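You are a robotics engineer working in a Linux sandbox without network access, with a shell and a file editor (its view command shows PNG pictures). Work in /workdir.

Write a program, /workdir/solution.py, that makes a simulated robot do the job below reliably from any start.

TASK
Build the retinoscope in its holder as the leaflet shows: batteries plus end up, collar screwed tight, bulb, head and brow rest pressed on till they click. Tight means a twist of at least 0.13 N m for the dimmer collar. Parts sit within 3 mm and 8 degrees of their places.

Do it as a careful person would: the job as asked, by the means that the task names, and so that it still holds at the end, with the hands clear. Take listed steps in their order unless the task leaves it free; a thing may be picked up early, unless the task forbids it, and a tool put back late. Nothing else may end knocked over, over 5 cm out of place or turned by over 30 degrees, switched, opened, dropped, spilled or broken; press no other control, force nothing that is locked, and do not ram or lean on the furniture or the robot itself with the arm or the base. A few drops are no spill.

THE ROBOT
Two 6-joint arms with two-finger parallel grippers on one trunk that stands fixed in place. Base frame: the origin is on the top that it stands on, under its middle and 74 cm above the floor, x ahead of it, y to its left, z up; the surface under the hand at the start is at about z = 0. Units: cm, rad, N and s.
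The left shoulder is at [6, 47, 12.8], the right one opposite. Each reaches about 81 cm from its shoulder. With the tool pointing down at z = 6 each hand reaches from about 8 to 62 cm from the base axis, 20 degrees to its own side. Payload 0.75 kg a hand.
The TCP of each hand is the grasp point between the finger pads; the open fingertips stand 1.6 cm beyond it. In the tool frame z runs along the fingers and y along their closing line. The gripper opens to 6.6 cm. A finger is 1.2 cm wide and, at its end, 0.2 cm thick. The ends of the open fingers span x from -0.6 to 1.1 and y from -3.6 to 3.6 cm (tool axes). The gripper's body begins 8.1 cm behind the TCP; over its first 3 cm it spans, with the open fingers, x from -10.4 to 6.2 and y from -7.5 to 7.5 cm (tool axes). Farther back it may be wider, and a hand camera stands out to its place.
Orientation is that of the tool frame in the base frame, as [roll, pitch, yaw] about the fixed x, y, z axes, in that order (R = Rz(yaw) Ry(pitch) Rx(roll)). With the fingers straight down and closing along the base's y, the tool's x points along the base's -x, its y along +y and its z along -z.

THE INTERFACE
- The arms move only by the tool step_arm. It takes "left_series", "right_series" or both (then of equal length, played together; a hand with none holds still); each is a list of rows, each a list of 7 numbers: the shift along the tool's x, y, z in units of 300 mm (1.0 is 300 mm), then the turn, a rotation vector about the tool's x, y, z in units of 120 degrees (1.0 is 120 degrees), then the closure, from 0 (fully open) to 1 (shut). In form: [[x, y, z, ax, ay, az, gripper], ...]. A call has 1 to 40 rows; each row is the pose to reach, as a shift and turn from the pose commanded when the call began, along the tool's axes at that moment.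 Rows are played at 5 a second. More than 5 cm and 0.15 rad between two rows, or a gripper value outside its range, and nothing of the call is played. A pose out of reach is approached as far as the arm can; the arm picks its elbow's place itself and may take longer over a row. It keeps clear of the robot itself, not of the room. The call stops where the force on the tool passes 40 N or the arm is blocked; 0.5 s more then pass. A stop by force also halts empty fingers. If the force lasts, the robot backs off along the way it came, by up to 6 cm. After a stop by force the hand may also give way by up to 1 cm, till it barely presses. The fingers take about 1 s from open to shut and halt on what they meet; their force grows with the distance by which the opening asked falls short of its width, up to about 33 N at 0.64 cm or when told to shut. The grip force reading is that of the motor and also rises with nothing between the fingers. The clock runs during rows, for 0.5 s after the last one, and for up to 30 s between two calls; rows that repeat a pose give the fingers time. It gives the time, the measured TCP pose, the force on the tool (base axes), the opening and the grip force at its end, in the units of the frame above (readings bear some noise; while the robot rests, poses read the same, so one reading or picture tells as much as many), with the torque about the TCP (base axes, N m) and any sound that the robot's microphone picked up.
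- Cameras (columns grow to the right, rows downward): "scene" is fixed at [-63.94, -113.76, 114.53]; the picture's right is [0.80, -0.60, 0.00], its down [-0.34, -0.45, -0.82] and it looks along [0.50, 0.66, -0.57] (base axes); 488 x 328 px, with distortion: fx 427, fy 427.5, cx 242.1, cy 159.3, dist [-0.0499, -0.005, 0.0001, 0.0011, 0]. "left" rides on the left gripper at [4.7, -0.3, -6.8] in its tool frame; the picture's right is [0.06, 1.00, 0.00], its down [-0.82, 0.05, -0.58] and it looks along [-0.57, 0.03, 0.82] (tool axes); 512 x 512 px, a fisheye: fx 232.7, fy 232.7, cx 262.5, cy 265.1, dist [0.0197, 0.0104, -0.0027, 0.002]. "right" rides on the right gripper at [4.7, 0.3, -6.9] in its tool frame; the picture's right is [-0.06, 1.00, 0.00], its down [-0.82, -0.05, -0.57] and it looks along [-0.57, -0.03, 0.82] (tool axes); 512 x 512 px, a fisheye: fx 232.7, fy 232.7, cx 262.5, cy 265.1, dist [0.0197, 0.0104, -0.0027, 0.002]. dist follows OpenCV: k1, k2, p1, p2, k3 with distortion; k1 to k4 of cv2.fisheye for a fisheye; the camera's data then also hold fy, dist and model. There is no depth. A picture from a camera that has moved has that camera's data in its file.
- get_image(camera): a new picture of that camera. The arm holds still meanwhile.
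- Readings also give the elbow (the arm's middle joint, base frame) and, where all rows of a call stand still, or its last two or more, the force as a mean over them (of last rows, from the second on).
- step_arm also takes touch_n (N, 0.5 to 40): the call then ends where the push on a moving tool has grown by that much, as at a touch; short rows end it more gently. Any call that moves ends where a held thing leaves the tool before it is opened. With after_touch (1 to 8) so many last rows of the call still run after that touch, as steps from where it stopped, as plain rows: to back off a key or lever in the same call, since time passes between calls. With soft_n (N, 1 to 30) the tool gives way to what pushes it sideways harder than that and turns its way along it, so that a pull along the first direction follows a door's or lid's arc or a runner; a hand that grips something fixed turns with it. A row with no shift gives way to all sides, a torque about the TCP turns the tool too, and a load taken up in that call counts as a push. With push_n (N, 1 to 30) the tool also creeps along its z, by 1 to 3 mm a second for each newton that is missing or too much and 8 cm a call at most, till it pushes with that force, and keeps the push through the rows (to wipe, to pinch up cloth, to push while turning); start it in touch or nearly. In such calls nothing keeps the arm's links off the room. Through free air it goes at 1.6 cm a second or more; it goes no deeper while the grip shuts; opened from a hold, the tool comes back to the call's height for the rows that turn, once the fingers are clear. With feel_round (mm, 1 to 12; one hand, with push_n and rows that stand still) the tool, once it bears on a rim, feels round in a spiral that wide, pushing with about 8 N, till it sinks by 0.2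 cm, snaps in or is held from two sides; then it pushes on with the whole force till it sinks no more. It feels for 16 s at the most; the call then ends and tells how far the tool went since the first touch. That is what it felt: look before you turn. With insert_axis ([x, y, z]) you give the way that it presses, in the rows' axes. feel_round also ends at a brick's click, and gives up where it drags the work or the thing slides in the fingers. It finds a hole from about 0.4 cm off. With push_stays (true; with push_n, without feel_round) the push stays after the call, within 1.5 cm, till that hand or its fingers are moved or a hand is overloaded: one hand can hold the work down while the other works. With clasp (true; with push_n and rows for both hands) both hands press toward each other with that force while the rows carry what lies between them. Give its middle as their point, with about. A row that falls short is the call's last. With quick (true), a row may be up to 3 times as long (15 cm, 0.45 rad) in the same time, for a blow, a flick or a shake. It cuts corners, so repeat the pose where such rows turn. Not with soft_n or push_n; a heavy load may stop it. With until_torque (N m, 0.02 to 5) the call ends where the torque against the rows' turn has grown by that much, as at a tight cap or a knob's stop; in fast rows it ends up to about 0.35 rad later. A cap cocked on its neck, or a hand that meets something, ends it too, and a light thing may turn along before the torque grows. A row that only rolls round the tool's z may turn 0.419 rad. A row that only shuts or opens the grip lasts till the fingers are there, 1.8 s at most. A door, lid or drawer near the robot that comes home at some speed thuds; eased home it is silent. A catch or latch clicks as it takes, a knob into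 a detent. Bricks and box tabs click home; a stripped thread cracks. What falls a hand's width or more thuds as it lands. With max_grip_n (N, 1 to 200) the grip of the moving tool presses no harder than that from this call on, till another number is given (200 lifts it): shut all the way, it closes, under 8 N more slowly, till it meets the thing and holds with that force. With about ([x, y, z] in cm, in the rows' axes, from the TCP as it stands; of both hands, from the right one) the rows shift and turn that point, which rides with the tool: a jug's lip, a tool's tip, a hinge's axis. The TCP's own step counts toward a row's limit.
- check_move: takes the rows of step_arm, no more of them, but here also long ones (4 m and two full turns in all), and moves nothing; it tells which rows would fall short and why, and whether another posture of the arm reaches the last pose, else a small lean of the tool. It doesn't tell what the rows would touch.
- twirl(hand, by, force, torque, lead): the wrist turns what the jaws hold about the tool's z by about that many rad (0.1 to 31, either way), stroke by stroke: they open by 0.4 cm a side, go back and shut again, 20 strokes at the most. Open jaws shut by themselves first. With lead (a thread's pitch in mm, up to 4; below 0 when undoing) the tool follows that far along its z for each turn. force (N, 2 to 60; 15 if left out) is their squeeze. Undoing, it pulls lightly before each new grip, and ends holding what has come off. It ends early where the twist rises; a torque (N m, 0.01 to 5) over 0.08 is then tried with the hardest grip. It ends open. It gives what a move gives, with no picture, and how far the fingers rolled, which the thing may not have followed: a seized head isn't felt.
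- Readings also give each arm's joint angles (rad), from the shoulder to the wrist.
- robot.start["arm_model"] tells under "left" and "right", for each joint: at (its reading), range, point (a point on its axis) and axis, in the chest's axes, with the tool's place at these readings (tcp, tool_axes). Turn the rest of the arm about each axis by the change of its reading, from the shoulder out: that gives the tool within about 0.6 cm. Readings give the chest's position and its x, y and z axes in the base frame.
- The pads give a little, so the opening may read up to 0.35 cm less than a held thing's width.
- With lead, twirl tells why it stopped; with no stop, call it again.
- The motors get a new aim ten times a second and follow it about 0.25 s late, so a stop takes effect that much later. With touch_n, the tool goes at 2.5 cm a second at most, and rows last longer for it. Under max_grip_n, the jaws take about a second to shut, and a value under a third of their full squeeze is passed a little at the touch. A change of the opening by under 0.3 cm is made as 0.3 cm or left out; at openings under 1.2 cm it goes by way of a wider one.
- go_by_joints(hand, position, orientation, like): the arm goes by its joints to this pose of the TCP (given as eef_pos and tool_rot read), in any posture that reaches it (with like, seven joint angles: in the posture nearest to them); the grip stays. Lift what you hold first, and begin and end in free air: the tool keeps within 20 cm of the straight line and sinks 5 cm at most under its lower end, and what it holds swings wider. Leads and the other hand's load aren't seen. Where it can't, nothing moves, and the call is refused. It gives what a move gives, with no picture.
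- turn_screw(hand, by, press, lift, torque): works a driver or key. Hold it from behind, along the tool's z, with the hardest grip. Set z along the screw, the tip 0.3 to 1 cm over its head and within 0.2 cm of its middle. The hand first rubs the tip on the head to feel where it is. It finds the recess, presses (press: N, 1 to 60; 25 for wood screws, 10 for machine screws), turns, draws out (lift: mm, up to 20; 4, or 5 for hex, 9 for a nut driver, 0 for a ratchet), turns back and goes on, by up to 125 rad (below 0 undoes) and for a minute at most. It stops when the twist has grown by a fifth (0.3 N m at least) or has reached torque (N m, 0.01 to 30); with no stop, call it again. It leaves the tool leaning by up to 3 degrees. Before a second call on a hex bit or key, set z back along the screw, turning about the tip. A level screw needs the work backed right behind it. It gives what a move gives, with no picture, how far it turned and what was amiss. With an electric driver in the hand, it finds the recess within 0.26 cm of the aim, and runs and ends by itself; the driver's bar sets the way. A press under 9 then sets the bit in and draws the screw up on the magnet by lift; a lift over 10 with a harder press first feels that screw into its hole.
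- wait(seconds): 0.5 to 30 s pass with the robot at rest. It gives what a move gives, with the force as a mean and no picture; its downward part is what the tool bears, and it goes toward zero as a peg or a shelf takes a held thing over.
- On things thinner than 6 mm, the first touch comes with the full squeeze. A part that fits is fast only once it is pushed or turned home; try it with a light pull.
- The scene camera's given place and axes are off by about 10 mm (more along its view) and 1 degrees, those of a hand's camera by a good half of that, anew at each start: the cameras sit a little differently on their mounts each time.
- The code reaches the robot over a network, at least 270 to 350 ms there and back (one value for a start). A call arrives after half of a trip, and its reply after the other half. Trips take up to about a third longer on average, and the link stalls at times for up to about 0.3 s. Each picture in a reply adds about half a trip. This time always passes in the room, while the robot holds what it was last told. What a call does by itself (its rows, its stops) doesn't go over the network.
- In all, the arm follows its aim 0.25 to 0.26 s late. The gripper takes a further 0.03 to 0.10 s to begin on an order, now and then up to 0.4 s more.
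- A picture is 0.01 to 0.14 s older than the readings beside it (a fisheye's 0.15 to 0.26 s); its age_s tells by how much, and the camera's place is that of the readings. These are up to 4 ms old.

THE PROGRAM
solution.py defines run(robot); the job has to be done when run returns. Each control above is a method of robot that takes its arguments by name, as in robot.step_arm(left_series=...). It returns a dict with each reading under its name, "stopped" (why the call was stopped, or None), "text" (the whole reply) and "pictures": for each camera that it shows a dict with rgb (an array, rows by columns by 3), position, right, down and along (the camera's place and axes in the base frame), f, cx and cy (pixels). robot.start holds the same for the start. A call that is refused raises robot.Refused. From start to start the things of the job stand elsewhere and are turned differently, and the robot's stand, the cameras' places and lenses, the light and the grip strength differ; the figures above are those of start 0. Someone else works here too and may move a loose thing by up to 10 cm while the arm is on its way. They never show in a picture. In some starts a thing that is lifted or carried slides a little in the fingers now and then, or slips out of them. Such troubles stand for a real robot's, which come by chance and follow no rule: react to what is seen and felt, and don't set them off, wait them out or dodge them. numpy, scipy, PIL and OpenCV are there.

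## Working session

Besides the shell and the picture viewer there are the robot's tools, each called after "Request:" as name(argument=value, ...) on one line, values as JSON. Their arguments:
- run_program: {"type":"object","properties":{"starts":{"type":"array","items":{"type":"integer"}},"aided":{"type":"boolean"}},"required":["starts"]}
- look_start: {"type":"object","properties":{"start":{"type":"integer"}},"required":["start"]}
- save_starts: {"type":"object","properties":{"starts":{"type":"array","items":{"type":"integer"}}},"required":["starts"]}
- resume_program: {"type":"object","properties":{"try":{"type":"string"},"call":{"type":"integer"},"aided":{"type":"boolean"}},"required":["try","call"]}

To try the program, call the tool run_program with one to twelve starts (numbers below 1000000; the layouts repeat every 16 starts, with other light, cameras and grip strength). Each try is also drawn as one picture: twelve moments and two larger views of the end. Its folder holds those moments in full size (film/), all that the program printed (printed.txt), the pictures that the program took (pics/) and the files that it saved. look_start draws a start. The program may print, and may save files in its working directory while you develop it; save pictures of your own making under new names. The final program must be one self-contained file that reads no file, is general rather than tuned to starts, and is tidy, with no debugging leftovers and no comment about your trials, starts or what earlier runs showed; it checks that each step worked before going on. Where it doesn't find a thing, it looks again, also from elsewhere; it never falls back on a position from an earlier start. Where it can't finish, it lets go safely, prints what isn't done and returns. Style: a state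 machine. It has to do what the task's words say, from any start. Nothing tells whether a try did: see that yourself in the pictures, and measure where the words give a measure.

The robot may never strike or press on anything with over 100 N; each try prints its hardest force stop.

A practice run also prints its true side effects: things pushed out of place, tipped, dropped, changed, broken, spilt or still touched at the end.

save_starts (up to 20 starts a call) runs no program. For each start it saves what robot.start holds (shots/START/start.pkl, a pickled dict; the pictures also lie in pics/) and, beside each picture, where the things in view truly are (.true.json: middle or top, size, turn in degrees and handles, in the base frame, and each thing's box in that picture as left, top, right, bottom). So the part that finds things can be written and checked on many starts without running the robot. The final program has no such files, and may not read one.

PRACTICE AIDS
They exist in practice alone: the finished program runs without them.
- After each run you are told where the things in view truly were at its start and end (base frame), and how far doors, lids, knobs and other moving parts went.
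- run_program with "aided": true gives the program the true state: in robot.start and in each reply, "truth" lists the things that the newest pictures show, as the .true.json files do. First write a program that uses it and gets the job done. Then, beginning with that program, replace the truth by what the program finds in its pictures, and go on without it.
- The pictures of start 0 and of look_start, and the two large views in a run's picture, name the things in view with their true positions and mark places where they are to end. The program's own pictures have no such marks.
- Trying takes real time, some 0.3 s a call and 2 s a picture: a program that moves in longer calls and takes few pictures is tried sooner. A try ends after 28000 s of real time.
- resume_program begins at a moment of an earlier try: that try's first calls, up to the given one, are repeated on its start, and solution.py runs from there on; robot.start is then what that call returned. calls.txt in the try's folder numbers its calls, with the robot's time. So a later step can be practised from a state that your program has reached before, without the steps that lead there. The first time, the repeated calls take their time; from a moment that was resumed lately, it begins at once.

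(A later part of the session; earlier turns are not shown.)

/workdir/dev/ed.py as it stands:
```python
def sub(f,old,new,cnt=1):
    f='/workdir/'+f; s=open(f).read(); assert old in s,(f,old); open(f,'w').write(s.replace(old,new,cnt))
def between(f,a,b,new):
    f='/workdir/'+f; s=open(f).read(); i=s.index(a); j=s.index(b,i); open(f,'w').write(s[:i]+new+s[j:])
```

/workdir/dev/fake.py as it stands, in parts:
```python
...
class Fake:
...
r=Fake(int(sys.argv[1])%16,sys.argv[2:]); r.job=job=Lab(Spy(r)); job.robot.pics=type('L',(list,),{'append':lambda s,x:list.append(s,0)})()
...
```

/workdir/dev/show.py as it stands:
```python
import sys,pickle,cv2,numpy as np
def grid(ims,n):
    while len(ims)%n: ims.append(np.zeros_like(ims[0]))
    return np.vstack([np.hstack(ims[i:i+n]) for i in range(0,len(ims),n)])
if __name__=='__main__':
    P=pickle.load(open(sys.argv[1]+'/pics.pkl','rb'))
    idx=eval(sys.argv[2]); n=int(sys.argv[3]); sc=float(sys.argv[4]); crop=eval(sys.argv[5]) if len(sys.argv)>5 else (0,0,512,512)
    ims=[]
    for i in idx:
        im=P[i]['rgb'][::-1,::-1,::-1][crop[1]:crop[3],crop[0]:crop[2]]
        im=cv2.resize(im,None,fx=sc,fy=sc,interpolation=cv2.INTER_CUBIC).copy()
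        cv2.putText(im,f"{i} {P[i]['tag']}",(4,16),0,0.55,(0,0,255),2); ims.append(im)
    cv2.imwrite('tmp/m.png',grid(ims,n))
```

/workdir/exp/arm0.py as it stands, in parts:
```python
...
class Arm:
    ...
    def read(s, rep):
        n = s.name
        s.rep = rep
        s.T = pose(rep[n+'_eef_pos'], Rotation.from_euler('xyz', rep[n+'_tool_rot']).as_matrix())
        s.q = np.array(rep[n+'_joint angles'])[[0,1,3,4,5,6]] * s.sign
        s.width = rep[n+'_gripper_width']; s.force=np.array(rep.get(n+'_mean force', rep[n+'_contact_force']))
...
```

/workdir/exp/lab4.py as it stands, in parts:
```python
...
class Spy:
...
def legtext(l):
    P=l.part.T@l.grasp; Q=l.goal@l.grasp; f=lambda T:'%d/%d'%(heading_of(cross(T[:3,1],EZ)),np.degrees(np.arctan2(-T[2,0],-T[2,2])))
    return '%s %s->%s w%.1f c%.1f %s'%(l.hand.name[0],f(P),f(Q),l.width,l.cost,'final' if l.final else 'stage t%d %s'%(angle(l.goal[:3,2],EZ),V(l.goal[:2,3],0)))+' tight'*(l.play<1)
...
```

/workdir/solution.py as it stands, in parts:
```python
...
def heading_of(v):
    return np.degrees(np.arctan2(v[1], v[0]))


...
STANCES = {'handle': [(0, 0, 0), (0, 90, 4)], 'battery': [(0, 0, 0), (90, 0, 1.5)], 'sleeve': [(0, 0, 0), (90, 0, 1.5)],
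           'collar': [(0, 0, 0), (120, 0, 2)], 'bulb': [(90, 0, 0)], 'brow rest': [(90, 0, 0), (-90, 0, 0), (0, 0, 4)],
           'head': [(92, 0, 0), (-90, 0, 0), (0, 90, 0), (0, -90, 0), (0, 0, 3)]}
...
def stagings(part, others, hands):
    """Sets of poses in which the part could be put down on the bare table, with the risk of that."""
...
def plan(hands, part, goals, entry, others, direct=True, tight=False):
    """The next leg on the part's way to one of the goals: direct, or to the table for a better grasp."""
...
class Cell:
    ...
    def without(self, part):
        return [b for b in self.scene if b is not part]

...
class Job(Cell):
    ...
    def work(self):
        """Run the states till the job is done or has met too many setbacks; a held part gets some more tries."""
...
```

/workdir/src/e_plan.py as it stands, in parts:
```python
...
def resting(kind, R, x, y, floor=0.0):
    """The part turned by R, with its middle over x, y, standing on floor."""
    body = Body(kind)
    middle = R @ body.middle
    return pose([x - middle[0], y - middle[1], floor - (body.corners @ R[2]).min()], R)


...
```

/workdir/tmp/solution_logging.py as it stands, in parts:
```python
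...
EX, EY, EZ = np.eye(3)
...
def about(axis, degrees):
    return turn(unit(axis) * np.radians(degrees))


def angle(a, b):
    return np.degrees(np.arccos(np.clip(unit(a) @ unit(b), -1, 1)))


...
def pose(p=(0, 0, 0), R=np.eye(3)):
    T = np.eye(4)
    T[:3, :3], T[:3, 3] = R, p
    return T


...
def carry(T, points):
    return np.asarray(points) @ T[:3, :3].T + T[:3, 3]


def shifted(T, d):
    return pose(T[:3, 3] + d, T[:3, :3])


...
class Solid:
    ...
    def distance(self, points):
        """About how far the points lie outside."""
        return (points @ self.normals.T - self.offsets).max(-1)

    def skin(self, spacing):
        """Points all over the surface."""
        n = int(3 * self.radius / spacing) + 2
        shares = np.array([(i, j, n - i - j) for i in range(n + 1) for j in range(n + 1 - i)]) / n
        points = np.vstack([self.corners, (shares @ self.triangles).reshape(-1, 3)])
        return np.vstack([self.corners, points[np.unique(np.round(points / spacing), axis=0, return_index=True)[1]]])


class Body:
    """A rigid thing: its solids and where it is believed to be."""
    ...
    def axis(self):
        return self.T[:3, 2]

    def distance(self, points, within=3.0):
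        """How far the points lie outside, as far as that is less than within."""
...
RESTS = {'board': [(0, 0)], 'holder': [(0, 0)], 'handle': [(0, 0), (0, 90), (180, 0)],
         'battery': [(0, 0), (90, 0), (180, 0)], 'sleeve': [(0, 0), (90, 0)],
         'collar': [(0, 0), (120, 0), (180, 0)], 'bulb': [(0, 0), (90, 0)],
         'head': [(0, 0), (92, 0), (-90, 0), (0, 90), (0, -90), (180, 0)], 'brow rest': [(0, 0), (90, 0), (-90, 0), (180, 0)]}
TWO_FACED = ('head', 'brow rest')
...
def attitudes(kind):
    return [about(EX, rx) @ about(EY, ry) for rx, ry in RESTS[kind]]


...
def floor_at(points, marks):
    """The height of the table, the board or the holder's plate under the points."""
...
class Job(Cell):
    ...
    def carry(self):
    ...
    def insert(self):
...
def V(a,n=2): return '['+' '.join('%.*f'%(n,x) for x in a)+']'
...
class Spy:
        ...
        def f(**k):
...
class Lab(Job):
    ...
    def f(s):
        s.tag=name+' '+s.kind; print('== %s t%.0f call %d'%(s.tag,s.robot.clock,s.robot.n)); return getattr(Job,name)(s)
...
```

```bash
cd /workdir; cat dev/fake.py | cut -c1-260; cat dev/ff.sh
```

```text
"""fake.py N [fault=kind@state..]: crude offline stand-in robot, to catch crashes in the state machine"""
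from common import *
import copy
exec(source('abcdefg')+open('/workdir/exp/lab4.py').read())
mid=SPANS.mean(2); mid[PAINT['table']]=0; mid[PAINT['room']]=[0.3,0.1,-0.1]; mid[PAINT['chrome'],0]=-0.4
RGB=np.exp(np.c_[mid[:,1],0*mid[:,0],mid[:,2]]); RGB=np.clip(RGB/RGB.mean(1,keepdims=True)*162*np.exp(mid[:,:1])-12,0,255)
class Fake:
    class Refused(Exception): pass
    def __init__(s,n,faults):
        s.start=pickle.load(open('/workdir/shots/%d/start.pkl'%n,'rb')); s.state={k:v for k,v in s.start.items() if k.startswith(('left','right'))}
        s.B=[Body(k,T) for k,T in pickle.load(open('/workdir/tmp/lay%d.pkl'%n,'rb'))]; s.holder=s.B[1]; s.faults=faults; s.clock=0; s.inside=[]; s.strokes=0; s.rng=np.random.default_rng(n)
        s.H={h:Hand(s,h) for h in('left','right')}
        for h in s.H.values(): h.T=h.reading; h.push=0
    def fault(s,name,b):
        k=name+':'+b.kind.split()[0]
        if k in s.faults: s.faults.remove(k); print('      FAULT',k); return True
    def truth(s):
        N=dict(NAMES,holder='handle holder',board='board'); return [dict(name=N[b.kind],centre=b.centre.round(2).tolist(),yaw=heading_of(b.T[:3,0]),tilt=angle(b.axis,EZ)) for b in s.B]
    def fall(s,b,away=0):
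        if b.kind=='sleeve' and b.axis[2]<-0.9: b.T=b.T@UPENDED
        if not away and np.linalg.norm(b.T[:2,3]-s.holder.T[:2,3])<0.5 and b.axis[2]>0.9:
            z=SEATS[b.kind][0]
            if b.kind=='battery': z=6.7 if any(x.kind=='battery' for x in s.inside) else 1.7; s.inside.append(b)
            if b.kind in CLICKS and not getattr(b,'snapped',0): z+=0.15
            if s.fault('jam',b): z=SEATS[b.kind][1]-0.1; b in s.inside and s.inside.remove(b)
            b.T=pose([*s.holder.T[:2,3],z],about(EZ,7*bool(s.fault('skew',b)))@swing(b.axis,EZ)@b.T[:3,:3]); return
        if away:
            R=about(EZ,s.rng.uniform(0,360))@attitudes(b.kind)[1]; b.T=resting(b.kind,R,28+s.rng.uniform(-2,2),s.rng.uniform(-14,-4)); return
        b.T=shifted(b.T,-clearance(b.kind,b.T,s.B[:2])*EZ)
    def step_arm(s,**k):
        name='left' if 'left_series' in k else 'right'; h=s.H[name]; rows=np.array(k[name+'_series']); assert 1<=len(rows)<=40 and np.isfinite(rows).all()
        P=[pose()]+[pose(r[:3]*30,turn(r[3:6]*np.radians(120))) for r in rows]; stopped=heard=None; mz=0
        for A,B in zip(P,P[1:]):
            d,a=gap(A,B); roll=abs(rows[:,:5]).max()<1e-9
            if d>5 or np.radians(a)>(0.419 if roll else 0.15): raise s.Refused('row too long %.1f %.1f'%(d,a))
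        T=h.T@P[-1]; s.clock+=0.8+len(rows)/5; load=h.load; top=s.job.part if s.job.tag.startswith('press') else load
        if 'until_torque' in k:
            s.strokes+=1
            if s.strokes>2: stopped='torque'; T=h.T
        elif roll and s.strokes>2 and h.load: mz=0.3
        stack=top and np.linalg.norm(T[:2,3]-s.holder.T[:2,3])<4 and 'push_home' in [f.name for f in traceback.extract_stack()]
        if stack:
            h.push+=1; T=h.T; b=[b for b in s.B if b.kind==top.kind][0]
            if h.push*4>(20 if top.kind=='bulb' else 28) and not getattr(b,'snapped',0) and 'bear' in [f.name for f in traceback.extract_stack()]:
                heard='snap'; b.snapped=1; b.T=pose([*s.holder.T[:2,3],SEATS[b.kind][0]],b.T[:3,:3])
                if load: h.hold=inv(T)@b.T
        else: h.push=0
        if load and s.job.tag.startswith('insert') and not stack:
            z=(T@h.hold)[2,3]-0.8*('push_n' in k); home,rim,_=SEATS[load.kind]
            if load.kind=='sleeve' and load.axis[2]<-0.9: h.hold=h.hold@UPENDED; z=(T@h.hold)[2,3]-0.8*('push_n' in k)
            if not hasattr(load,'block'): load.block=32 if s.fault('block',load) else 2
            load.block-='push_n' in k
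            T=shifted(T,(max(z,rim if load.block>0 else home+0.15*(load.kind in CLICKS))-(T@h.hold)[2,3])*EZ)
        h.T=T; want=(1-rows[-1,6])*OPEN
        if load and np.linalg.norm(s.holder.centre-T[:3,3])<19 and s.fault('carry',s.holder): s.holder.T=shifted(s.holder.T,[3,5,0])
        if load:
            load.T=T@h.hold
            if want>h.width+0.2: h.load=None; h.width=want; s.job.tag.startswith(('screw','press','straighten')) or s.fall(load)
            elif s.job.tag.startswith('carry') and len(rows)>4:
                if s.fault('drop',load): h.load=None; h.width=0; s.fall(load,1)
                elif s.fault('slide',load): h.hold=shifted(turned(h.hold,about(EY,14),[0.33,0,0.8]),0.3*EZ); load.T=T@h.hold
        else:
            h.width=want
            for b in s.B[2:]:
                X=carry(inv(T)@b.T,np.vstack([so.skin(0.2) for so in b.solids])) if want<0.1 and np.linalg.norm(b.centre-T[:3,3])<7 and b not in s.inside else np.zeros((0,3))
                X=X[(abs(X[:,0]-0.33)<0.55+0.25*(1.6-X[:,2]))&(X[:,2]<1.55)&(X[:,2]>-1)&(abs(X[:,1])<3.2)]
                if len(X) and np.ptp(X[:,1])-0.12>h.width:
                    h.width=np.ptp(X[:,1])-0.12; h.load=b; h.hold=inv(T)@b.T
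            if h.load and s.job.tag.startswith('straighten'): h.load.T=pose(h.load.T[:3,3],s.holder.T[:3,:3])
            if h.load and s.job.tag.startswith(('screw','press','straighten')): h.load=Body(h.load.kind,h.load.T)
            if np.linalg.norm(s.holder.centre-T[:3,3])<17 and s.fault('move',s.holder): s.holder.T=shifted(s.holder.T,[3,5,0])
            for b in s.B[2:]:
                if b.T[2,3]<6 and np.linalg.norm(b.centre-T[:3,3])<16 and b is not h.load and s.fault('move',b):
                    c=b.centre; b.T=shifted(turned(b.T,about(EZ,70),c),[28-c[0],-18-c[1],0]); s.fall(b)
        q=np.zeros(7); q[[0,1,3,4,5,6]]=h.solve(T)*h.signs
        s.state.update({name+'_'+a:b for a,b in dict(eef_pos=T[:3,3],tool_rot=Rotation.from_matrix(T[:3,:3]).as_euler('xyz'),gripper_width=h.width,ft_torque=[0,0,mz],contact_force=[0,0,min(4*h.push,38)*0.99*(stack and 'bear' in [f.name for f in traceback.extra
        return dict(s.state,stopped=stopped,heard=heard,text=str(stopped or heard or ''),clock=s.clock)
    def get_image(s,camera):
        h=s.H[camera]; C=h.T@h.nominal; p=dict(s.start['pictures'][camera],position=C[:3,3],right=C[:3,0],down=C[:3,1],along=C[:3,2]); v=View(p)
        B=[b for b in s.B if b not in s.inside]+[f for g in s.H.values() for f in fingers_at(g.T,g.width)]
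        if len(s.inside)==2: B.append(Body('top',pose(s.holder.T[:3,3]*[1,1,0]),[Solid(disc(1.25,12.006,12.02),'white')]))
        _,paint,_=v.cast(v.rays(np.mgrid[:512,:512].T*1.).reshape(-1,3),B)
        p['rgb']=np.clip(cv2.GaussianBlur(RGB[paint].reshape(512,512,3)**2.2,(0,0),0.8)**(1/2.2)+s.rng.normal(0,1.5,(512,512,3)),0,255).astype(np.uint8)
        return dict(pictures={camera:p},truth=s.truth(),text='')
r=Fake(int(sys.argv[1])%16,sys.argv[2:]); r.job=job=Lab(Spy(r)); job.robot.pics=type('L',(list,),{'append':lambda s,x:list.append(s,0)})()
job.work(); job.leave(); print('END',r.faults)
#!/bin/bash
export OMP_NUM_THREADS=1 OPENBLAS_NUM_THREADS=1
(timeout 570 python3 -u dev/fake.py $1 > tmp/f1.txt 2>&1 & timeout 570 python3 -u dev/fake.py $2 > tmp/f2.txt 2>&1; wait)
for f in tmp/f1.txt tmp/f2.txt; do grep -E "^==|SETBACK|FAULT|END|done|built" $f | sed -E 's/^== ([a-z_]*) ([a-z]{2}).*/\1.\2/; s/ *FAULT/F/; s/!! SETBACK [a-z ]*:/!!/' | tr '\n' ' ' | cut -c1-2000; echo; grep -A30 Traceback $f | tail -7 | cut -c1-200; done
```

```bash
cd /workdir; cat > exp/flip.py <<'EOF'

STANCES['brow rest']=STANCES['brow rest'][:3]
class Done(Exception): pass
class Flip(Lab):
    bad=False
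    def find_leg(s,direct):
        side=-1 if heading_of(s.holder.T[:3,0])>0 else 1; others=s.without(s.part)
        if not s.bad and not s.carrying and s.part.T[2,1]*side>0.9: s.bad=True; s.regrasps=s.setbacks=0; print('== BADSIDE reached')
        if not s.bad:
            goals=np.array([st[0] for st,_ in stagings(s.part,others,s.hands) if st[0][2,1]*side>0.9][::2])
            return plan(s.hands,s.part,goals,0,others)
        leg=super().find_leg(direct)
        if leg and leg.final: print('== FINAL planned',legtext(leg)); raise Done
        return leg
def run(robot):
    s=Flip(Spy(robot)); s.todo=['brow rest']+s.todo[:-1]
    try: s.work(); print('GAVE UP')
    except Done: print('END t%.0f'%s.robot.clock)
    except Exception as e: print('CRASH',traceback.format_exc()[-1500:])
    finally:
        [pickle.dump(s.robot.pics[k:k+40],open('pics%02d.pkl'%(k//40),'wb')) for k in range(0,len(s.robot.pics),40)]; print(' '*3000)
EOF
cat src/*.py exp/lab4.py exp/flip.py > solution.py; python3 -c "import ast;ast.parse(open('solution.py').read())"
```

```text
(no output)
```

Request:
run_program(starts=[2,6,8,10], aided=true)

```text
start 2: the program ran to its end; ended at 809 s after 263 calls; force stops 0; side effects: none; picture: runs/038_start2/film.png
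truly, at the start (base frame, cm): handle holder middle [20.8, 8.4, 1.7], turned 75.0 degrees; retinoscope handle middle [19.8, -10.2, 6.2], turned -93.0 degrees; battery middle [7.7, -15.1, 3.3], turned 25.0 degrees; battery middle [13.3, -21.9, 3.3], turned -53.0 degrees; focusing sleeve middle [14.0, -12.2, 2.3], turned 133.0 degrees; dimmer collar middle [19.5, -16.2, 2.3], turned -93.0 degrees; retinoscope bulb middle [7.8, -9.6, 2.5], turned -93.0 degrees; retinoscope head middle [19.6, -24.4, 2.0], turned 108.0 degrees; brow rest middle [6.7, -23.5, 1.5], turned -1.0 degrees; orange t-shirt middle [30.2, 48.7, 2.8], its own corners (two of the hem, then the upper outer ends) [[23.9, 50.5, 0.2], [26.7, 41.8, 0.2], [29.8, 39.1, 0.1], [25.8, 56.9, 0.1]], the middle of its top edge [40.1, 46.6, 0.2], 20% lying open
truly, at the end (base frame, cm): handle holder middle [20.8, 8.4, 1.7], turned 75.0 degrees; retinoscope handle middle [19.8, -10.2, 6.2], turned -93.0 degrees; battery middle [7.7, -15.1, 3.3], turned 25.0 degrees; battery middle [13.3, -21.9, 3.3], turned -53.0 degrees; focusing sleeve middle [14.0, -12.2, 2.3], turned 133.0 degrees; dimmer collar middle [19.5, -16.2, 2.3], turned -93.0 degrees; retinoscope bulb middle [7.8, -9.6, 2.5], turned -93.0 degrees; retinoscope head middle [19.6, -24.4, 2.0], turned 108.0 degrees; brow rest middle [10.2, 17.5, 0.7], turned 119.0 degrees; retinoscope board middle [13.5, -15.9, 1.4], turned -93.0 degrees; orange t-shirt middle [30.2, 48.7, 2.8], its own corners (two of the hem, then the upper outer ends) [[23.9, 50.5, 0.2], [26.7, 41.8, 0.2], [29.8, 39.1, 0.1], [25.8, 56.9, 0.1]], the middle of its top edge [40.1, 46.6, 0.2], 20% lying open

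start 6: the program ran to its end; ended at 438 s after 134 calls; force stops 0; side effects: none; picture: runs/038_start6/film.png
truly, at the start (base frame, cm): handle holder middle [21.4, 11.2, 1.7], turned -103.0 degrees; retinoscope handle middle [30.1, -6.8, 1.6], turned 84.0 degrees; battery middle [11.3, -14.2, 3.3], turned -177.0 degrees; battery middle [14.2, -20.7, 3.3], turned -50.0 degrees; focusing sleeve middle [14.2, -8.7, 2.3], turned -90.0 degrees; dimmer collar middle [20.2, -14.7, 2.3], turned -90.0 degrees; retinoscope bulb middle [5.3, -11.9, 1.4], turned 48.0 degrees; retinoscope head middle [20.2, -20.7, 4.2], turned -90.0 degrees; brow rest middle [8.2, -20.2, 1.8], turned -90.0 degrees; retinoscope leaflet middle [52.3, 6.7, 13.3], turned -105.0 degrees; retinoscope board middle [14.2, -14.7, 1.4], turned -90.0 degrees
truly, at the end (base frame, cm): handle holder middle [21.4, 11.2, 1.7], turned -103.0 degrees; retinoscope handle middle [30.1, -6.8, 1.6], turned 84.0 degrees; battery middle [11.3, -14.2, 3.3], turned -177.0 degrees; battery middle [14.2, -20.7, 3.3], turned -50.0 degrees; focusing sleeve middle [14.2, -8.7, 2.3], turned -90.0 degrees; dimmer collar middle [20.2, -14.7, 2.3], turned -90.0 degrees; retinoscope bulb middle [5.3, -11.9, 1.4], turned 48.0 degrees; retinoscope head middle [20.2, -20.7, 4.2], turned -90.0 degrees; brow rest middle [11.0, 18.0, 0.7], turned 120.0 degrees; retinoscope board middle [14.2, -14.7, 1.4], turned -90.0 degrees; orange t-shirt middle [30.2, 48.7, 2.8], its own corners (two of the hem, then the upper outer ends) [[23.9, 50.5, 0.2], [26.8, 41.8, 0.2], [29.8, 39.1, 0.1], [25.8, 56.9, 0.1]], the middle of its top edge [40.2, 46.6, 0.2], 20% lying open; retinoscope leaflet middle [52.3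, 6.7, 13.3], turned -105.0 degrees

start 8: the program ran to its end; ended at 391 s after 134 calls; force stops 0; side effects: none; picture: runs/038_start8/film.png
truly, at the start (base frame, cm): handle holder middle [21.6, 6.7, 1.7], turned -109.0 degrees; retinoscope handle middle [28.8, -0.5, 1.6], turned 156.0 degrees; battery middle [4.8, -23.4, 3.3], turned -180.0 degrees; battery middle [12.1, -28.3, 1.3], turned -180.0 degrees; focusing sleeve middle [11.3, -8.0, 2.3], turned -11.0 degrees; dimmer collar middle [16.2, -10.9, 2.3], turned 87.0 degrees; retinoscope bulb middle [5.9, -15.1, 1.4], turned -23.0 degrees; retinoscope head middle [17.9, -20.7, 2.0], turned 165.0 degrees; brow rest middle [9.5, -16.2, 1.5], turned 72.0 degrees; orange t-shirt middle [30.2, 48.7, 2.8], its own corners (two of the hem, then the upper outer ends) [[23.9, 50.5, 0.2], [26.7, 41.8, 0.2], [29.8, 39.1, 0.1], [25.8, 56.9, 0.1]], the middle of its top edge [40.1, 46.6, 0.2], 20% lying open
truly, at the end (base frame, cm): handle holder middle [21.6, 6.7, 1.7], turned -109.0 degrees; retinoscope handle middle [28.8, -0.5, 1.6], turned 156.0 degrees; battery middle [4.8, -23.4, 3.3], turned -180.0 degrees; battery middle [12.1, -28.3, 1.3], turned -180.0 degrees; focusing sleeve middle [11.3, -8.0, 2.3], turned -11.0 degrees; dimmer collar middle [16.2, -10.9, 2.3], turned 87.0 degrees; retinoscope bulb middle [5.9, -15.1, 1.4], turned -23.0 degrees; retinoscope head middle [17.9, -20.7, 2.0], turned 165.0 degrees; brow rest middle [11.1, 18.1, 0.7], turned 90.0 degrees; retinoscope board middle [14.2, -14.7, 1.4], turned -90.0 degrees; retinoscope leaflet middle [51.9, -0.3, 13.3], turned -83.0 degrees; orange t-shirt middle [30.2, 48.7, 2.8], its own corners (two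 of the hem, then the upper outer ends) [[23.9, 50.5, 0.2], [26.7, 41.8, 0.2], [29.8, 39.1, 0.1], [25.8, 56.9, 0.1]], the middle of its top edge [40.1, 46.6, 0.2], 20% lying open

start 10: the program ran to its end; ended at 378 s after 132 calls; force stops 0; side effects: none; picture: runs/038_start10/film.png
truly, at the start (base frame, cm): handle holder middle [20.8, 4.0, 1.7], turned -95.0 degrees; retinoscope handle middle [19.6, -8.6, 6.2], turned -90.0 degrees; battery middle [5.6, -12.2, 3.3], turned 159.0 degrees; battery middle [13.6, -20.6, 3.3], turned -50.0 degrees; focusing sleeve middle [13.6, -8.6, 2.3], turned -90.0 degrees; dimmer collar middle [19.6, -14.6, 2.3], turned -90.0 degrees; retinoscope head middle [19.6, -20.6, 4.2], turned -90.0 degrees; brow rest middle [5.4, -23.2, 1.5], turned -163.0 degrees; orange t-shirt middle [30.2, 48.7, 2.8], its own corners (two of the hem, then the upper outer ends) [[23.9, 50.5, 0.2], [26.8, 41.8, 0.2], [29.8, 39.1, 0.1], [25.8, 56.9, 0.1]], the middle of its top edge [40.2, 46.6, 0.2], 20% lying open; retinoscope leaflet middle [50.5, 6.2, 13.3], turned -108.0 degrees
truly, at the end (base frame, cm): handle holder middle [20.8, 4.0, 1.7], turned -95.0 degrees; retinoscope handle middle [19.6, -8.6, 6.2], turned -90.0 degrees; battery middle [5.6, -12.2, 3.3], turned 159.0 degrees; battery middle [13.6, -20.6, 3.3], turned -50.0 degrees; focusing sleeve middle [13.6, -8.6, 2.3], turned -90.0 degrees; dimmer collar middle [19.6, -14.6, 2.3], turned -90.0 degrees; retinoscope bulb middle [9.7, -9.6, 1.4], turned -65.0 degrees; retinoscope head middle [19.6, -20.6, 4.2], turned -90.0 degrees; brow rest middle [11.1, 17.4, 0.7], turned 60.0 degrees; retinoscope board middle [13.6, -14.6, 1.4], turned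 -90.0 degrees; orange t-shirt middle [30.2, 48.7, 2.8], its own corners (two of the hem, then the upper outer ends) [[23.9, 50.5, 0.2], [26.8, 41.8, 0.2], [29.8, 39.1, 0.1], [25.8, 56.9, 0.1]], the middle of its top edge [40.2, 46.6, 0.2], 20% lying open; retinoscope leaflet middle [50.5, 6.2, 13.3], turned -108.0 degrees
```

```bash
cd /workdir; cp tmp/solution_035.py solution.py; for d in runs/038_start*; do echo "$d"; grep -E "^== (BAD|FINAL)|  leg |SETBACK|END|CRASH|GAVE|found" $d/printed.txt | cut -c1-125 | sed 's/brow rest //'; done
```

```text
runs/038_start10
  found 0.45 0.50 [4.9 -23.3 1.5] y-163 t90 /y-163 t90 err [0.28 -0.21 0.01]
== BADSIDE reached
  leg r 106/0->89/0 w4.4 c0.9 stage t89 [27 -26]
  found 0.40 0.48 [27.3 -24.9 0.7] y-179 t90 /y-180 t90 err [0.31 -0.05 0.01]
  leg r -89/-45->90/45 w4.4 c3.8 stage t179 [29 18]
  found 0.37 0.54 [28.9 18.2 0.9] y-1 t180 /y0 t180 err [-0.04 0.22 0.02]
  leg l -91/50->-30/-39 w4.4 c3.3 stage t89 [11 18]
!! SETBACK brow rest: put down once more
  found 0.38 0.48 [10.2 17.5 0.7] y59 t90 /y60 t90 err [-0.07 0.03 0.01]
== FINAL planned l 149/-45->-4/45 w4.4 c2.9 final
END t377
runs/038_start2
  found 0.49 0.47 [6.7 -23.5 1.5] y0 t90 /y-1 t90 err [0.55 -0.36 0.01]
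  leg r 90/0->-30/0 w4.4 c1.0 stage t89 [29 -3]
  found 0.43 0.52 [28.1 -2.8 0.7] y-120 t90 /y-121 t90 err [0.24 0.07 0.01]
  leg r 149/44->-29/-44 w4.4 c3.8 stage t179 [28 -3]
  found 0.38 0.56 [28.1 -3.0 0.9] y60 t180 /y59 t180 err [0.28 0.02 0.02]
  leg r -29/44->-60/-44 w4.4 c3.7 stage t89 [29 -15]
!! SETBACK brow rest: not held as it should be
  found 0.42 0.56 [30.1 -2.2 0.9] y40 t180 /y40 t180 err [0.25 0.00 0.02]
  leg l 40/-4->-90/-4 w1.4 c1.3 stage t179 [10 18]
!! SETBACK brow rest: put down once more
  found 0.35 0.55 [10.2 17.6 0.9] y-89 t180 /y-90 t180 err [-0.06 -0.12 0.02]
  leg l -179/49->149/-39 w4.4 c3.3 stage t89 [9 18]
!! SETBACK brow rest: put down once more
  found 0.32 0.60 [9.7 17.6 0.7] y-119 t90 /y-121 t90 err [-0.18 -0.13 0.01]
== BADSIDE reached
  leg l -29/45->0/-45 w4.4 c3.7 stage t179 [10 18]
  found 0.37 0.58 [10.2 17.9 0.9] y-89 t180 /y-91 t180 err [-0.19 -0.13 0.02]
  leg l 0/50->-150/-39 w4.4 c3.4 stage t89 [9 18]
  found 0.37 0.47 [9.6 17.6 0.7] y120 t90 /y119 t90 err [-0.21 -0.28 0.01]
== FINAL planned l 30/-45->-13/45 w4.4 c2.9 final
END t808
runs/038_start6
  found 0.51 0.26 [8.1 -20.4 1.7] y-88 t0 /y-90 t0 err [0.37 -0.22 -0.08]
  leg r -178/0->121/0 w4.4 c0.8 stage t0 [29 -14]
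  found 0.39 0.48 [29.0 -14.1 0.9] y-148 t0 /y-149 t0 err [0.24 0.12 0.02]
  leg r 121/49->89/-39 w4.4 c3.3 stage t89 [29 -15]
!! SETBACK brow rest: not where it was
  found 0.37 0.48 [30.8 -19.6 0.7] y-147 t90 /y-149 t90 err [0.41 0.14 0.01]
!! SETBACK brow rest: seen at another place
  found 0.38 0.41 [30.8 -19.6 0.7] y-148 t90 /y-149 t90 err [0.42 0.11 0.01]
== BADSIDE reached
  leg r -58/-44->120/45 w4.4 c3.6 stage t179 [10 18]
  found 0.41 0.57 [10.2 18.1 0.9] y29 t180 /y29 t180 err [-0.17 -0.12 0.02]
  leg l -60/44->29/-44 w4.4 c4.4 stage t89 [11 18]
  found 0.40 0.55 [10.4 17.9 0.7] y120 t90 /y120 t90 err [-0.13 -0.09 0.01]
== FINAL planned l -149/-44->-12/45 w4.4 c2.9 final
END t438
runs/038_start8
  found 0.46 0.42 [9.2 -16.4 1.5] y72 t90 /y72 t90 err [0.27 -0.20 0.01]
== BADSIDE reached
  leg r 162/-45->90/45 w4.4 c3.7 stage t179 [29 18]
  found 0.37 0.59 [29.5 18.0 0.5] y0 t179 /y0 t180 err [0.07 0.12 -0.40]
  leg l 179/4->-120/5 w1.4 c2.4 stage t179 [10 18]
  found 0.33 0.62 [10.0 17.9 0.9] y59 t180 /y59 t180 err [-0.11 -0.09 0.02]
  leg l -30/50->0/-39 w4.4 c3.3 stage t89 [11 18]
!! SETBACK brow rest: the holder has been moved
  leg l -44/0->0/-39 w4.3 c1.1 stage t89 [11 18]
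!! SETBACK brow rest: put down once more
  found 0.39 0.56 [10.3 18.1 0.7] y90 t90 /y90 t90 err [-0.15 -0.09 0.01]
== FINAL planned l -179/-45->-18/45 w4.4 c2.9 final
END t391
```

```bash
cd /workdir
python3 - <<'EOF'
import sys; sys.path.insert(0,'dev')
from ed import *
between('dev/fake.py',"r=Fake(int(sys.argv[1])","job.work()",'''def random_layout(seed):
    rng=np.random.default_rng(seed); fixed=[Body('mast',pose())]
    while True:
        board=Body('board',pose([rng.uniform(12.5,15.5),rng.uniform(-24,-13.5),0],about(EZ,-90+rng.uniform(-5,5))))
        holder=Body('holder',pose([rng.uniform(15,23),rng.uniform(-3,13),0],about(EZ,rng.uniform(0,360))))
        P=carry(holder.T,np.vstack([so.skin(0.5) for so in holder.solids]))
        if min(b.distance(P).min() for b in fixed+[board])>1: break
    B=[board,holder]
    for kind in ('handle','head','collar','battery','battery','sleeve','brow rest','bulb'):
        part=Body(kind); A=attitudes(kind); w=np.array([0.25 if abs(rx)==180 else 1 for rx,ry in RESTS[kind]])*[0 if kind=='bulb' and not rx else 1 for rx,ry in RESTS[kind]]
        while True:
            R=about(EZ,rng.uniform(0,360))@A[rng.choice(len(A),p=w/w.sum())]
            xy=board.T[:2,3]+(rng.uniform(-8,8,2) if rng.random()<0.7 else rng.uniform([-13,-12],[17,14]))
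            T=resting(kind,R,*xy); f=floor_at(carry(T,part.corners),B[:2])
            if np.ptp(f)>0.01: continue
            T=shifted(T,f.max()*EZ); P=carry(T,np.vstack([so.skin(0.5) for so in part.solids])); P=P[P[:,2]>f.max()+0.05]
            if min(b.distance(P).min() for b in B[:2])>0.04 and min(b.distance(P).min() for b in B[2:]+fixed)>0.8 and fixed[0].distance(P).min()>3: break
        part.T=T; B.append(part)
    print('LAYOUT',*['%s %s y%d t%d |'%(b.kind,V(b.centre,0),heading_of(b.T[:3,0]),angle(b.axis,EZ)) for b in B]); return B
seed=int(sys.argv[1].lstrip('r')); r=Fake(seed%16,sys.argv[2:])
if sys.argv[1][0]=='r': r.B=random_layout(seed); r.holder=r.B[1]
r.job=job=Lab(Spy(r)); job.robot.pics=type('L',(list,),{'append':lambda s,x:list.append(s,0)})()
''')
sub('dev/fake.py',"print('END',r.faults)","""wrong=[b.kind for b in r.B[2:] if np.linalg.norm(b.T[:2,3]-r.holder.T[:2,3])>0.3 or b.axis[2]<0.98 or b.kind in TWO_FACED and b.T[:3,0]@r.holder.T[:3,0]<0.98]
print('END',r.faults,'WRONG' if wrong else 'RIGHT',wrong,'cpu %.0f'%time.process_time())""")
EOF
cat > dev/fr.sh <<'EOF'
#!/bin/bash
# fr.sh seeds..: fake runs on random layouts, two at a time
export OMP_NUM_THREADS=1 OPENBLAS_NUM_THREADS=1; mkdir -p tmp/fr
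echo "$@" | tr ' ' '\n' | xargs -P 2 -I{} sh -c 'timeout 2400 python3 -u dev/fake.py r{} > tmp/fr/{}.txt 2>&1'
EOF
cat > dev/frs.sh <<'EOF'
#!/bin/bash
# frs.sh seeds..: outcomes
for s in "$@"; do f=tmp/fr/$s.txt; [ -f $f ] || continue; echo -n "$s: "; grep -E "SETBACK|^END|Not done|Error" $f | sed -E 's/!! SETBACK //; s/END \[\]//' | uniq -c | sed -E 's/^ *1 //; s/^ *//' | tr '\n' ';' | cut -c1-${W:-330}; echo; done | grep -v '^$'
EOF
bash dev/fr.sh $(seq 1 16); bash dev/frs.sh $(seq 1 16)
```

```text
Still running in the background as job /tmp/bash_jobs.1000/5bdabbcb4dc7 (pid 7757).
```

```bash
cd /workdir; bash dev/frs.sh $(seq 1 16)
```

```text
1: 
2: 
```

```bash
cd /workdir; bash dev/frs.sh $(seq 1 16); ps aux --sort=-%cpu | head -5 | cut -c1-160; for s in 1 2; do wc -l tmp/fr/$s.txt; grep -E "^==" tmp/fr/$s.txt | tail -2; done; cat dev/common.py | head -20
```

```text
1: 
2: 
USER       PID %CPU %MEM    VSZ   RSS TTY      STAT START   TIME COMMAND
root      5143  0.6  0.0      0     0 ?        I    06:06   1:16 [kdamond.0]
root         1  0.6  0.3  66204 13836 ?        S<Ll 01:43   2:48 /process_api --firecracker-init --addr 0.0.0.0:2024 --max-ws-buffer-size 32768 --block-local-co
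0 tmp/fr/1.txt
0 tmp/fr/2.txt
import glob,pickle,sys,time,os
sys.path.insert(0,'/workdir/dev')
from show import grid
def source(parts='abc'):
    return ''.join(open(f).read() for f in sorted(glob.glob('/workdir/src/*.py')) if os.path.basename(f)[0] in parts)
def load(run):
    P=[p for f in sorted(glob.glob(f'/workdir/runs/{run}/pics*.pkl')) for p in pickle.load(open(f,'rb'))]
    for p in P:
        if 'scene' in p: p['scene']=[('backdrop' if k=='leaflet' and T[0,3]==0 else k,T) for k,T in p['scene']]
    return P
def tru(p,name,k=0): return [o for o in p['truth'] if name in o['name']][k]
def overlay(view,groups,centre=None,half=256,size=512,rgb=None,found=False):
    import numpy as np,cv2
    c=np.array([255.5,255.5]) if centre is None else np.array(centre); s=size/(2*half)
    M=np.array([[-s,0,s*c[0]+size/2],[0,-s,s*c[1]+size/2]])
    im=cv2.warpAffine(np.clip(view.rgb,0,255).astype(np.uint8)[:,:,::-1].copy(),M,(size,size),flags=cv2.INTER_CUBIC)
    for g in groups:
        if g.view is view:
            X=g.points@g.body.T[:3,:3].T+g.body.T[:3,3]
            for i,p in enumerate(view.project(X)):
```

```bash
cd /workdir; kill -- -$(cat /tmp/bash_jobs.1000/5bdabbcb4dc7/pid); sleep 1; pgrep -af dev/fake.py; grep -n -A12 "def distance" src/b_shapes.py | cut -c1-150 | tail -16
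```

```text
7770 timeout 2400 python3 -u dev/fake.py r1
7771 timeout 2400 python3 -u dev/fake.py r2
91-
92-class Body:
--
111:    def distance(self, points, within=3.0):
112-        """How far the points lie outside, as far as that is less than within."""
113-        distance = np.full(len(points), float(within))
114-        near = np.flatnonzero(((points - self.centre) ** 2).sum(1) < (self.radius + within) ** 2)
115-        local = carry(inv(self.T), points[near])
116-        for s in self.solids:
117-            close = ((local > s.corners.min(0) - within) & (local < s.corners.max(0) + within)).all(1)
118-            distance[near[close]] = np.minimum(distance[near[close]], s.distance(local[close]))
119-        return distance
120-
121-
122-METALS = ('chrome', 'knurl', 'even facet', 'odd facet')
123-# The span of each paint in log brightness, log red/green and log blue/green, against the table's colour.
```

```bash
cd /workdir; kill 7770 7771 7772 7773; sed -i 's/fixed\[0\].distance(P).min()>3:/fixed[0].distance(P).min()>2.9:/' dev/fake.py; (sleep 100; cut -c1-420 tmp/fr/1.txt | head -4) > tmp/peek.txt & bash dev/fr.sh $(seq 1 16); bash dev/frs.sh $(seq 1 16)
```

```text
Still running in the background as job /tmp/bash_jobs.1000/824c717fea77 (pid 8384).
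```

```bash
cd /workdir; cat tmp/peek.txt; bash dev/frs.sh $(seq 1 16)
```

```text
LAYOUT board [15 -20 1] y-89 t0 | holder [15 9 2] y-166 t0 | handle [19 -23 6] y145 t0 | head [11 -27 4] y70 t179 | collar [9 -22 2] y92 t119 | battery [12 -18 3] y73 t0 | battery [14 -6 2] y141 t0 | sleeve [15 -27 2] y-129 t0 | brow rest [4 -29 1] y113 t0 | bulb [22 -22 1] y23 t89 |
== search handle t0 call 0
  marks afresh True True
  marks [15.0 -19.8 1.4] y-89 [15.2 8.9 1.7] y-166 gauge [-0.01 -0.14 -0.05]
1: RIGHT [] cpu 118;
2: handle: not seen between the fingers;WRONG ['head', 'brow rest'] cpu 189;
3: head: its lens does not show;WRONG ['brow rest'] cpu 87;
4: 2 collar: not seen on the table;RIGHT [] cpu 251;
5: handle: not seen between the fingers;RIGHT [] cpu 104;
6: RIGHT [] cpu 123;
7: 
8: 
```

```bash
cd /workdir; bash dev/frs.sh $(seq 7 16); grep -E "facing|  mounted.*(head|brow)" tmp/fr/2.txt tmp/fr/3.txt | cut -c8-130
```

```text
7: WRONG ['head', 'brow rest'] cpu 98;
8: RIGHT [] cpu 78;
9: 3 collar: not seen on the table;WRONG ['head', 'brow rest'] cpu 289;
10: handle: not seen between the fingers;RIGHT [] cpu 124;
11: RIGHT [] cpu 116;
12: RIGHT [] cpu 101;
13: WRONG ['head', 'brow rest'] cpu 118;
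14: head: its lens does not show;RIGHT [] cpu 114;
15: head: its lens does not show;WRONG ['head'] cpu 122;
16: handle: not seen between the fingers;
2.txt:  facing +1.09 sum 0.40 head [19.6 -22.3 2.3] y-35 t90 /y-41 t89 err [-0.01 0.01 0.05]
2.txt:  mounted 0.62 z14.09 aside 0.02 head [15.8 6.6 17.7] y82 t0 /y82 t0 err [-0.00 0.02 -0.01]
2.txt:  facing +1.19 sum 0.40 head [15.8 6.6 17.7] y82 t0 /y82 t0 err [-0.00 0.02 -0.01]
2.txt:  mounted 0.64 z13.94 aside 0.01 head [15.8 6.6 17.5] y82 t0 /y82 t0 err [-0.00 0.02 -0.02]
2.txt:  facing +0.79 sum 0.40 brow rest [9.9 -27.2 1.7] y-103 t0 /y-103 t0 err [0.01 0.02 0.05]
2.txt:  facing +0.87 sum 0.40 brow rest [29.0 -14.0 0.7] y179 t90 /y179 t90 err [0.01 -0.00 0.03]
2.txt:  mounted 0.59 z20.55 aside 0.02 brow rest [15.7 6.6 21.5] y82 t0 /y82 t0 err [-0.02 0.02 0.02]
2.txt:  facing +1.37 sum 0.40 brow rest [15.7 6.6 21.5] y82 t0 /y82 t0 err [-0.02 0.02 0.02]
2.txt:  mounted 0.60 z20.39 aside 0.04 brow rest [15.7 6.6 21.3] y82 t0 /y82 t0 err [-0.00 0.03 -0.00]
3.txt:  facing -0.18 sum 0.09 FLIPPED head [28.7 -15.1 1.2] y-73 t90 /y106 t89 err [0.03 0.02 0.01]
3.txt:  facing +0.19 sum 0.18 head [28.7 -15.1 1.2] y-73 t90 /y106 t89 err [0.03 0.02 0.01]
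3.txt:  facing +0.17 sum 0.27 head [30.0 8.1 1.2] y150 t92 /y-30 t91 err [-0.03 0.01 -0.07]
3.txt:  mounted 0.51 z14.10 aside 0.02 head [19.6 -1.5 17.7] y-23 t0 /y156 t0 err [0.00 -0.02 -0.00]
3.txt:  facing +0.09 sum 0.36 head [19.6 -1.5 17.7] y-23 t0 /y156 t0 err [0.00 -0.02 -0.00]
3.txt:  mounted 0.50 z13.98 aside 0.01 head [19.6 -1.5 17.5] y-23 t0 /y156 t0 err [-0.01 -0.02 0.00]
3.txt:  facing +0.85 sum 0.40 brow rest [14.6 -17.0 1.5] y-120 t90 /y-120 t89 err [0.04 -0.00 0.05]
3.txt:  mounted 0.64 z20.49 aside 0.04 brow rest [19.6 -1.5 21.4] y-23 t0 /y-23 t0 err [0.02 0.04 0.01]
3.txt:  facing +0.87 sum 0.40 brow rest [19.6 -1.5 21.4] y-23 t0 /y-23 t0 err [0.02 0.04 0.01]
3.txt:  mounted 0.65 z20.34 aside 0.05 brow rest [19.6 -1.5 21.3] y-23 t0 /y-23 t0 err [0.02 0.04 -0.01]
```

```bash
cd /workdir; for s in 2 3 7 9 13 15; do echo -n "$s true "; grep -o "holder \[[^|]*" tmp/fr/$s.txt | head -1 | tr '\n' ' '; grep -m1 "  marks \[" tmp/fr/$s.txt | cut -c1-70; done; for s in 4 9; do grep -o "collar \[[^|]*" tmp/fr/$s.txt | head -1; done; sed -n '/^def label_side/,/^def find_l/p;/^def lens_lead/,/^def end_lead/p' src/ca_find.py | head -70; grep -n -A5 "'head': \[" src/b_shapes.py | cut -c1-170
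```

```text
2 true holder [16 7 2] y-97 t0    marks [13.3 -20.9 1.4] y-86 [15.7 6.5 1.7] y82 gauge [ 0.   -0.06 -0
3 true holder [20 -1 2] y155 t0    marks [12.7 -21.6 1.4] y-86 [19.6 -1.5 1.7] y-23 gauge [-0.07 -0.03 
7 true holder [19 13 2] y-74 t0    marks [13.3 -19.4 1.4] y-89 [19.4 12.9 1.7] y105 gauge [-0.01 -0.06 
9 true holder [21 8 2] y-30 t0    marks [15.1 -21.1 1.4] y-88 [21.1 8.4 1.7] y149 gauge [-0.07 -0.09 -
13 true holder [23 2 2] y-67 t0    marks [14.3 -24.0 1.4] y-85 [22.8 1.5 1.7] y112 gauge [-0.04 -0.03 -
15 true holder [15 6 2] y52 t0    marks [14.6 -15.5 1.4] y-91 [15.3 6.0 1.7] y52 gauge [-0.02 -0.1  -0
collar [11 -18 2] y-179 t179 
collar [11 -23 2] y45 t179 
def lens_lead(head, view, scene):
    """Above 0 if the bright ring on the face that the view shows is as large as it should be on that side."""
    cosine = bearing(head, view.centre)[1]
    side, light = np.sign(cosine), []
    for radius in (0.43, 0.93):
        points = on_face(layer(circle(radius), 0), 1.25 * side, 4.9) + 0.1 * block(range(-2, 3), (0,), range(-2, 3))[:, None]
        pixels = view.project(carry(head.T, points))
        light.append(np.percentile(view.sample(view.rgb, pixels)[..., 0], 30, axis=1).max() + 12)
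    seen = view.inside(pixels[12]) & (view.cast(view.rays(pixels[12]), [head] + scene + view.blockers)[2] == 0)
    return side * np.log(light[0] / light[1]) if abs(cosine) > 0.45 and seen.mean() > 0.8 else 0.0


def turn_foot(handle, views, scene):
    """Turn the handle about its axis till the edges of its six-sided foot match the views; tells how clear that is."""
    foot, start, yaws = handle.solids[0], handle.T, np.arange(-30, 30, 2.0)
    ledge = (foot.points[:, 2] > 2.09) * np.where(np.hypot(*foot.points[:, :2].T) > 1.68, 1, -1)
    totals = np.zeros(len(yaws))
    for (k, yaw), view in itertools.product(enumerate(yaws), views):
        handle.T = start @ pose(R=about(EZ, yaw))
        front = (foot.normals @ carry(inv(handle.T), view.centre) > foot.offsets)[foot.sides].any(1)
        points = carry(handle.T, foot.points)
        pixels = view.project(points)
        along = view.project(carry(handle.T, foot.points + foot.tangents * foot.lengths[:, None])) - pixels
        depth, _, owner = view.cast(view.rays(pixels), scene + view.blockers)
        seen = front & view.inside(pixels) & ((depth > np.linalg.norm(points - view.centre, axis=1) - 0.08) | (owner < 0))
        sides = view.sample(view.rgb, pixels + np.array([-0.9, 0.9])[:, None, None] * unit(along)[:, ::-1] * [1, -1])
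        contrast = np.linalg.norm(sides[0] - sides[1], axis=1)
        totals[k] += (seen * (1 + ledge) * np.linalg.norm(along, axis=1)) @ (contrast / (contrast + 15) - 0.3)
    totals = (np.roll(totals, 1) + 2 * totals + np.roll(totals, -1)) / 4
    before, best, after = totals[np.arange(-1, 2) + totals.argmax() - len(yaws) * (totals.argmax() > 0)]
    handle.T = start @ pose(R=about(EZ, yaws[totals.argmax()] + (after - before) / (2 * best - before - after + 1e-9)))
    return best - np.median(totals)


def label_side(holder, views):
def label_side(holder, views):
    """How much brighter the holder's plate is along its front, where the label belongs, than along its back."""
    """How much brighter the holder's plate is along its front, where the label belongs, than along its back."""
    strip = np.mgrid[-3:3:0.1, 3.7:4.8:0.1, 1.05:1.06].reshape(3, -1).T
    strip = np.mgrid[-3:3:0.1, 3.7:4.8:0.1, 1.05:1.06].reshape(3, -1).T
    total = 0.0
    total = 0.0
    for view in views:
    for view in views:
        light = []
        light = []
        for side in (-1, 1):
        for side in (-1, 1):
            points = carry(holder.T, strip * [1, side, 1])
            points = carry(holder.T, strip * [1, side, 1])
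            pixels = view.project(points)
            pixels = view.project(points)
            seen = view.inside(pixels) & (view.cast(view.rays(pixels), [holder] + view.blockers)[1] == PAINT['teal'])
            seen = view.inside(pixels) & (view.cast(view.rays(pixels), [holder] + view.blockers)[1] == PAINT['teal'])
            if seen.mean() > 0.6:
            if seen.mean() > 0.6:
                grey = view.sample(view.rgb, pixels[seen][None])[0].min(-1)
                grey = view.sample(view.rgb, pixels[seen][None])[0].min(-1)
                light.append(np.log(np.percentile(grey, 90) / np.percentile(grey, 20)))
                light.append(np.log(np.percentile(grey, 90) / np.percentile(grey, 20)))
        total += np.clip(light[0] - light[1], -0.5, 0.5) if len(light) == 2 else 0
        total += np.clip(light[0] - light[1], -0.5, 0.5) if len(light) == 2 else 0
    return total
    return total




def find_leaflet(views):
def find_leaflet(views):
192:    'head': [Solid(disc(0.89, 0, 1.45), 'chrome'), Solid(disc(1.22, 1.45, 2.5), 'black'),
193-             Solid(prism(oblong(2.96, 2.32, 0.6), 2.5, 6.1), 'black'),
194-             Solid(prism(oblong(2.77, 2.15, 0.6), 6.1, 6.8), 'black'), Solid(prism(oblong(1.2, 0.6), 6.8, 6.805), 'hole'),
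195-             Solid(on_face(disc(0.5, 0, 0.05), 1.2, 4.9), 'chrome'),
196-             Solid(on_face(disc(1.0, 0, 0.1), -1.2, 4.9), 'chrome')],
197-    'brow rest': [Solid(prism(oblong(1.1, 0.55), 0, 0.6), 'steel'),
```

```bash
cd /workdir; sed -i 's/and b.T\[:3,0\]@r.holder.T\[:3,0\]<0.98/and abs(b.T[:3,0]@r.holder.T[:3,0])<0.98/' dev/fake.py; bash dev/fr.sh $(seq 17 64); W=220 bash dev/frs.sh $(seq 16 64) | grep -vE '^[0-9]+: (head: its lens does not show;)?RIGHT'
```

```text
Still running in the background as job /tmp/bash_jobs.1000/30094c0671c1 (pid 8865).
```

```bash
cd /workdir; for i in $(seq 57); do [ -f /tmp/bash_jobs.1000/30094c0671c1/rc ] && break; sleep 10; done; ls tmp/fr | wc -l; W=260 bash dev/frs.sh $(seq 16 64) | grep -vE '^[0-9]+: (head: its lens does not show;)?RIGHT'
```

```text
41
16: handle: not seen between the fingers;WRONG ['head', 'brow rest'] cpu 116;
18: handle: not seen between the fingers;RIGHT [] cpu 116;
19: handle: not seen between the fingers;head: its lens does not show;head: it faces the wrong way;RIGHT [] cpu 147;
20: 3 collar: not seen on the table;head: its lens does not show;RIGHT [] cpu 252;
21: 2 collar: not seen on the table;RIGHT [] cpu 199;
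23: head: its lens does not show;head: it faces the wrong way;RIGHT [] cpu 134;
25: collar: not seen on the table;RIGHT [] cpu 172;
27: collar: not seen on the table;RIGHT [] cpu 170;
29: 5 collar: not seen on the table;head: its lens does not show;head: it faces the wrong way;RIGHT [] cpu 248;
30: 2 collar: not seen on the table;RIGHT [] cpu 178;
32: head: its lens does not show;head: it faces the wrong way;RIGHT [] cpu 77;
33: handle: something else has been moved;RIGHT [] cpu 118;
36: head: its lens does not show;head: it faces the wrong way;RIGHT [] cpu 68;
40: 3 collar: not seen on the table;
41: 
```

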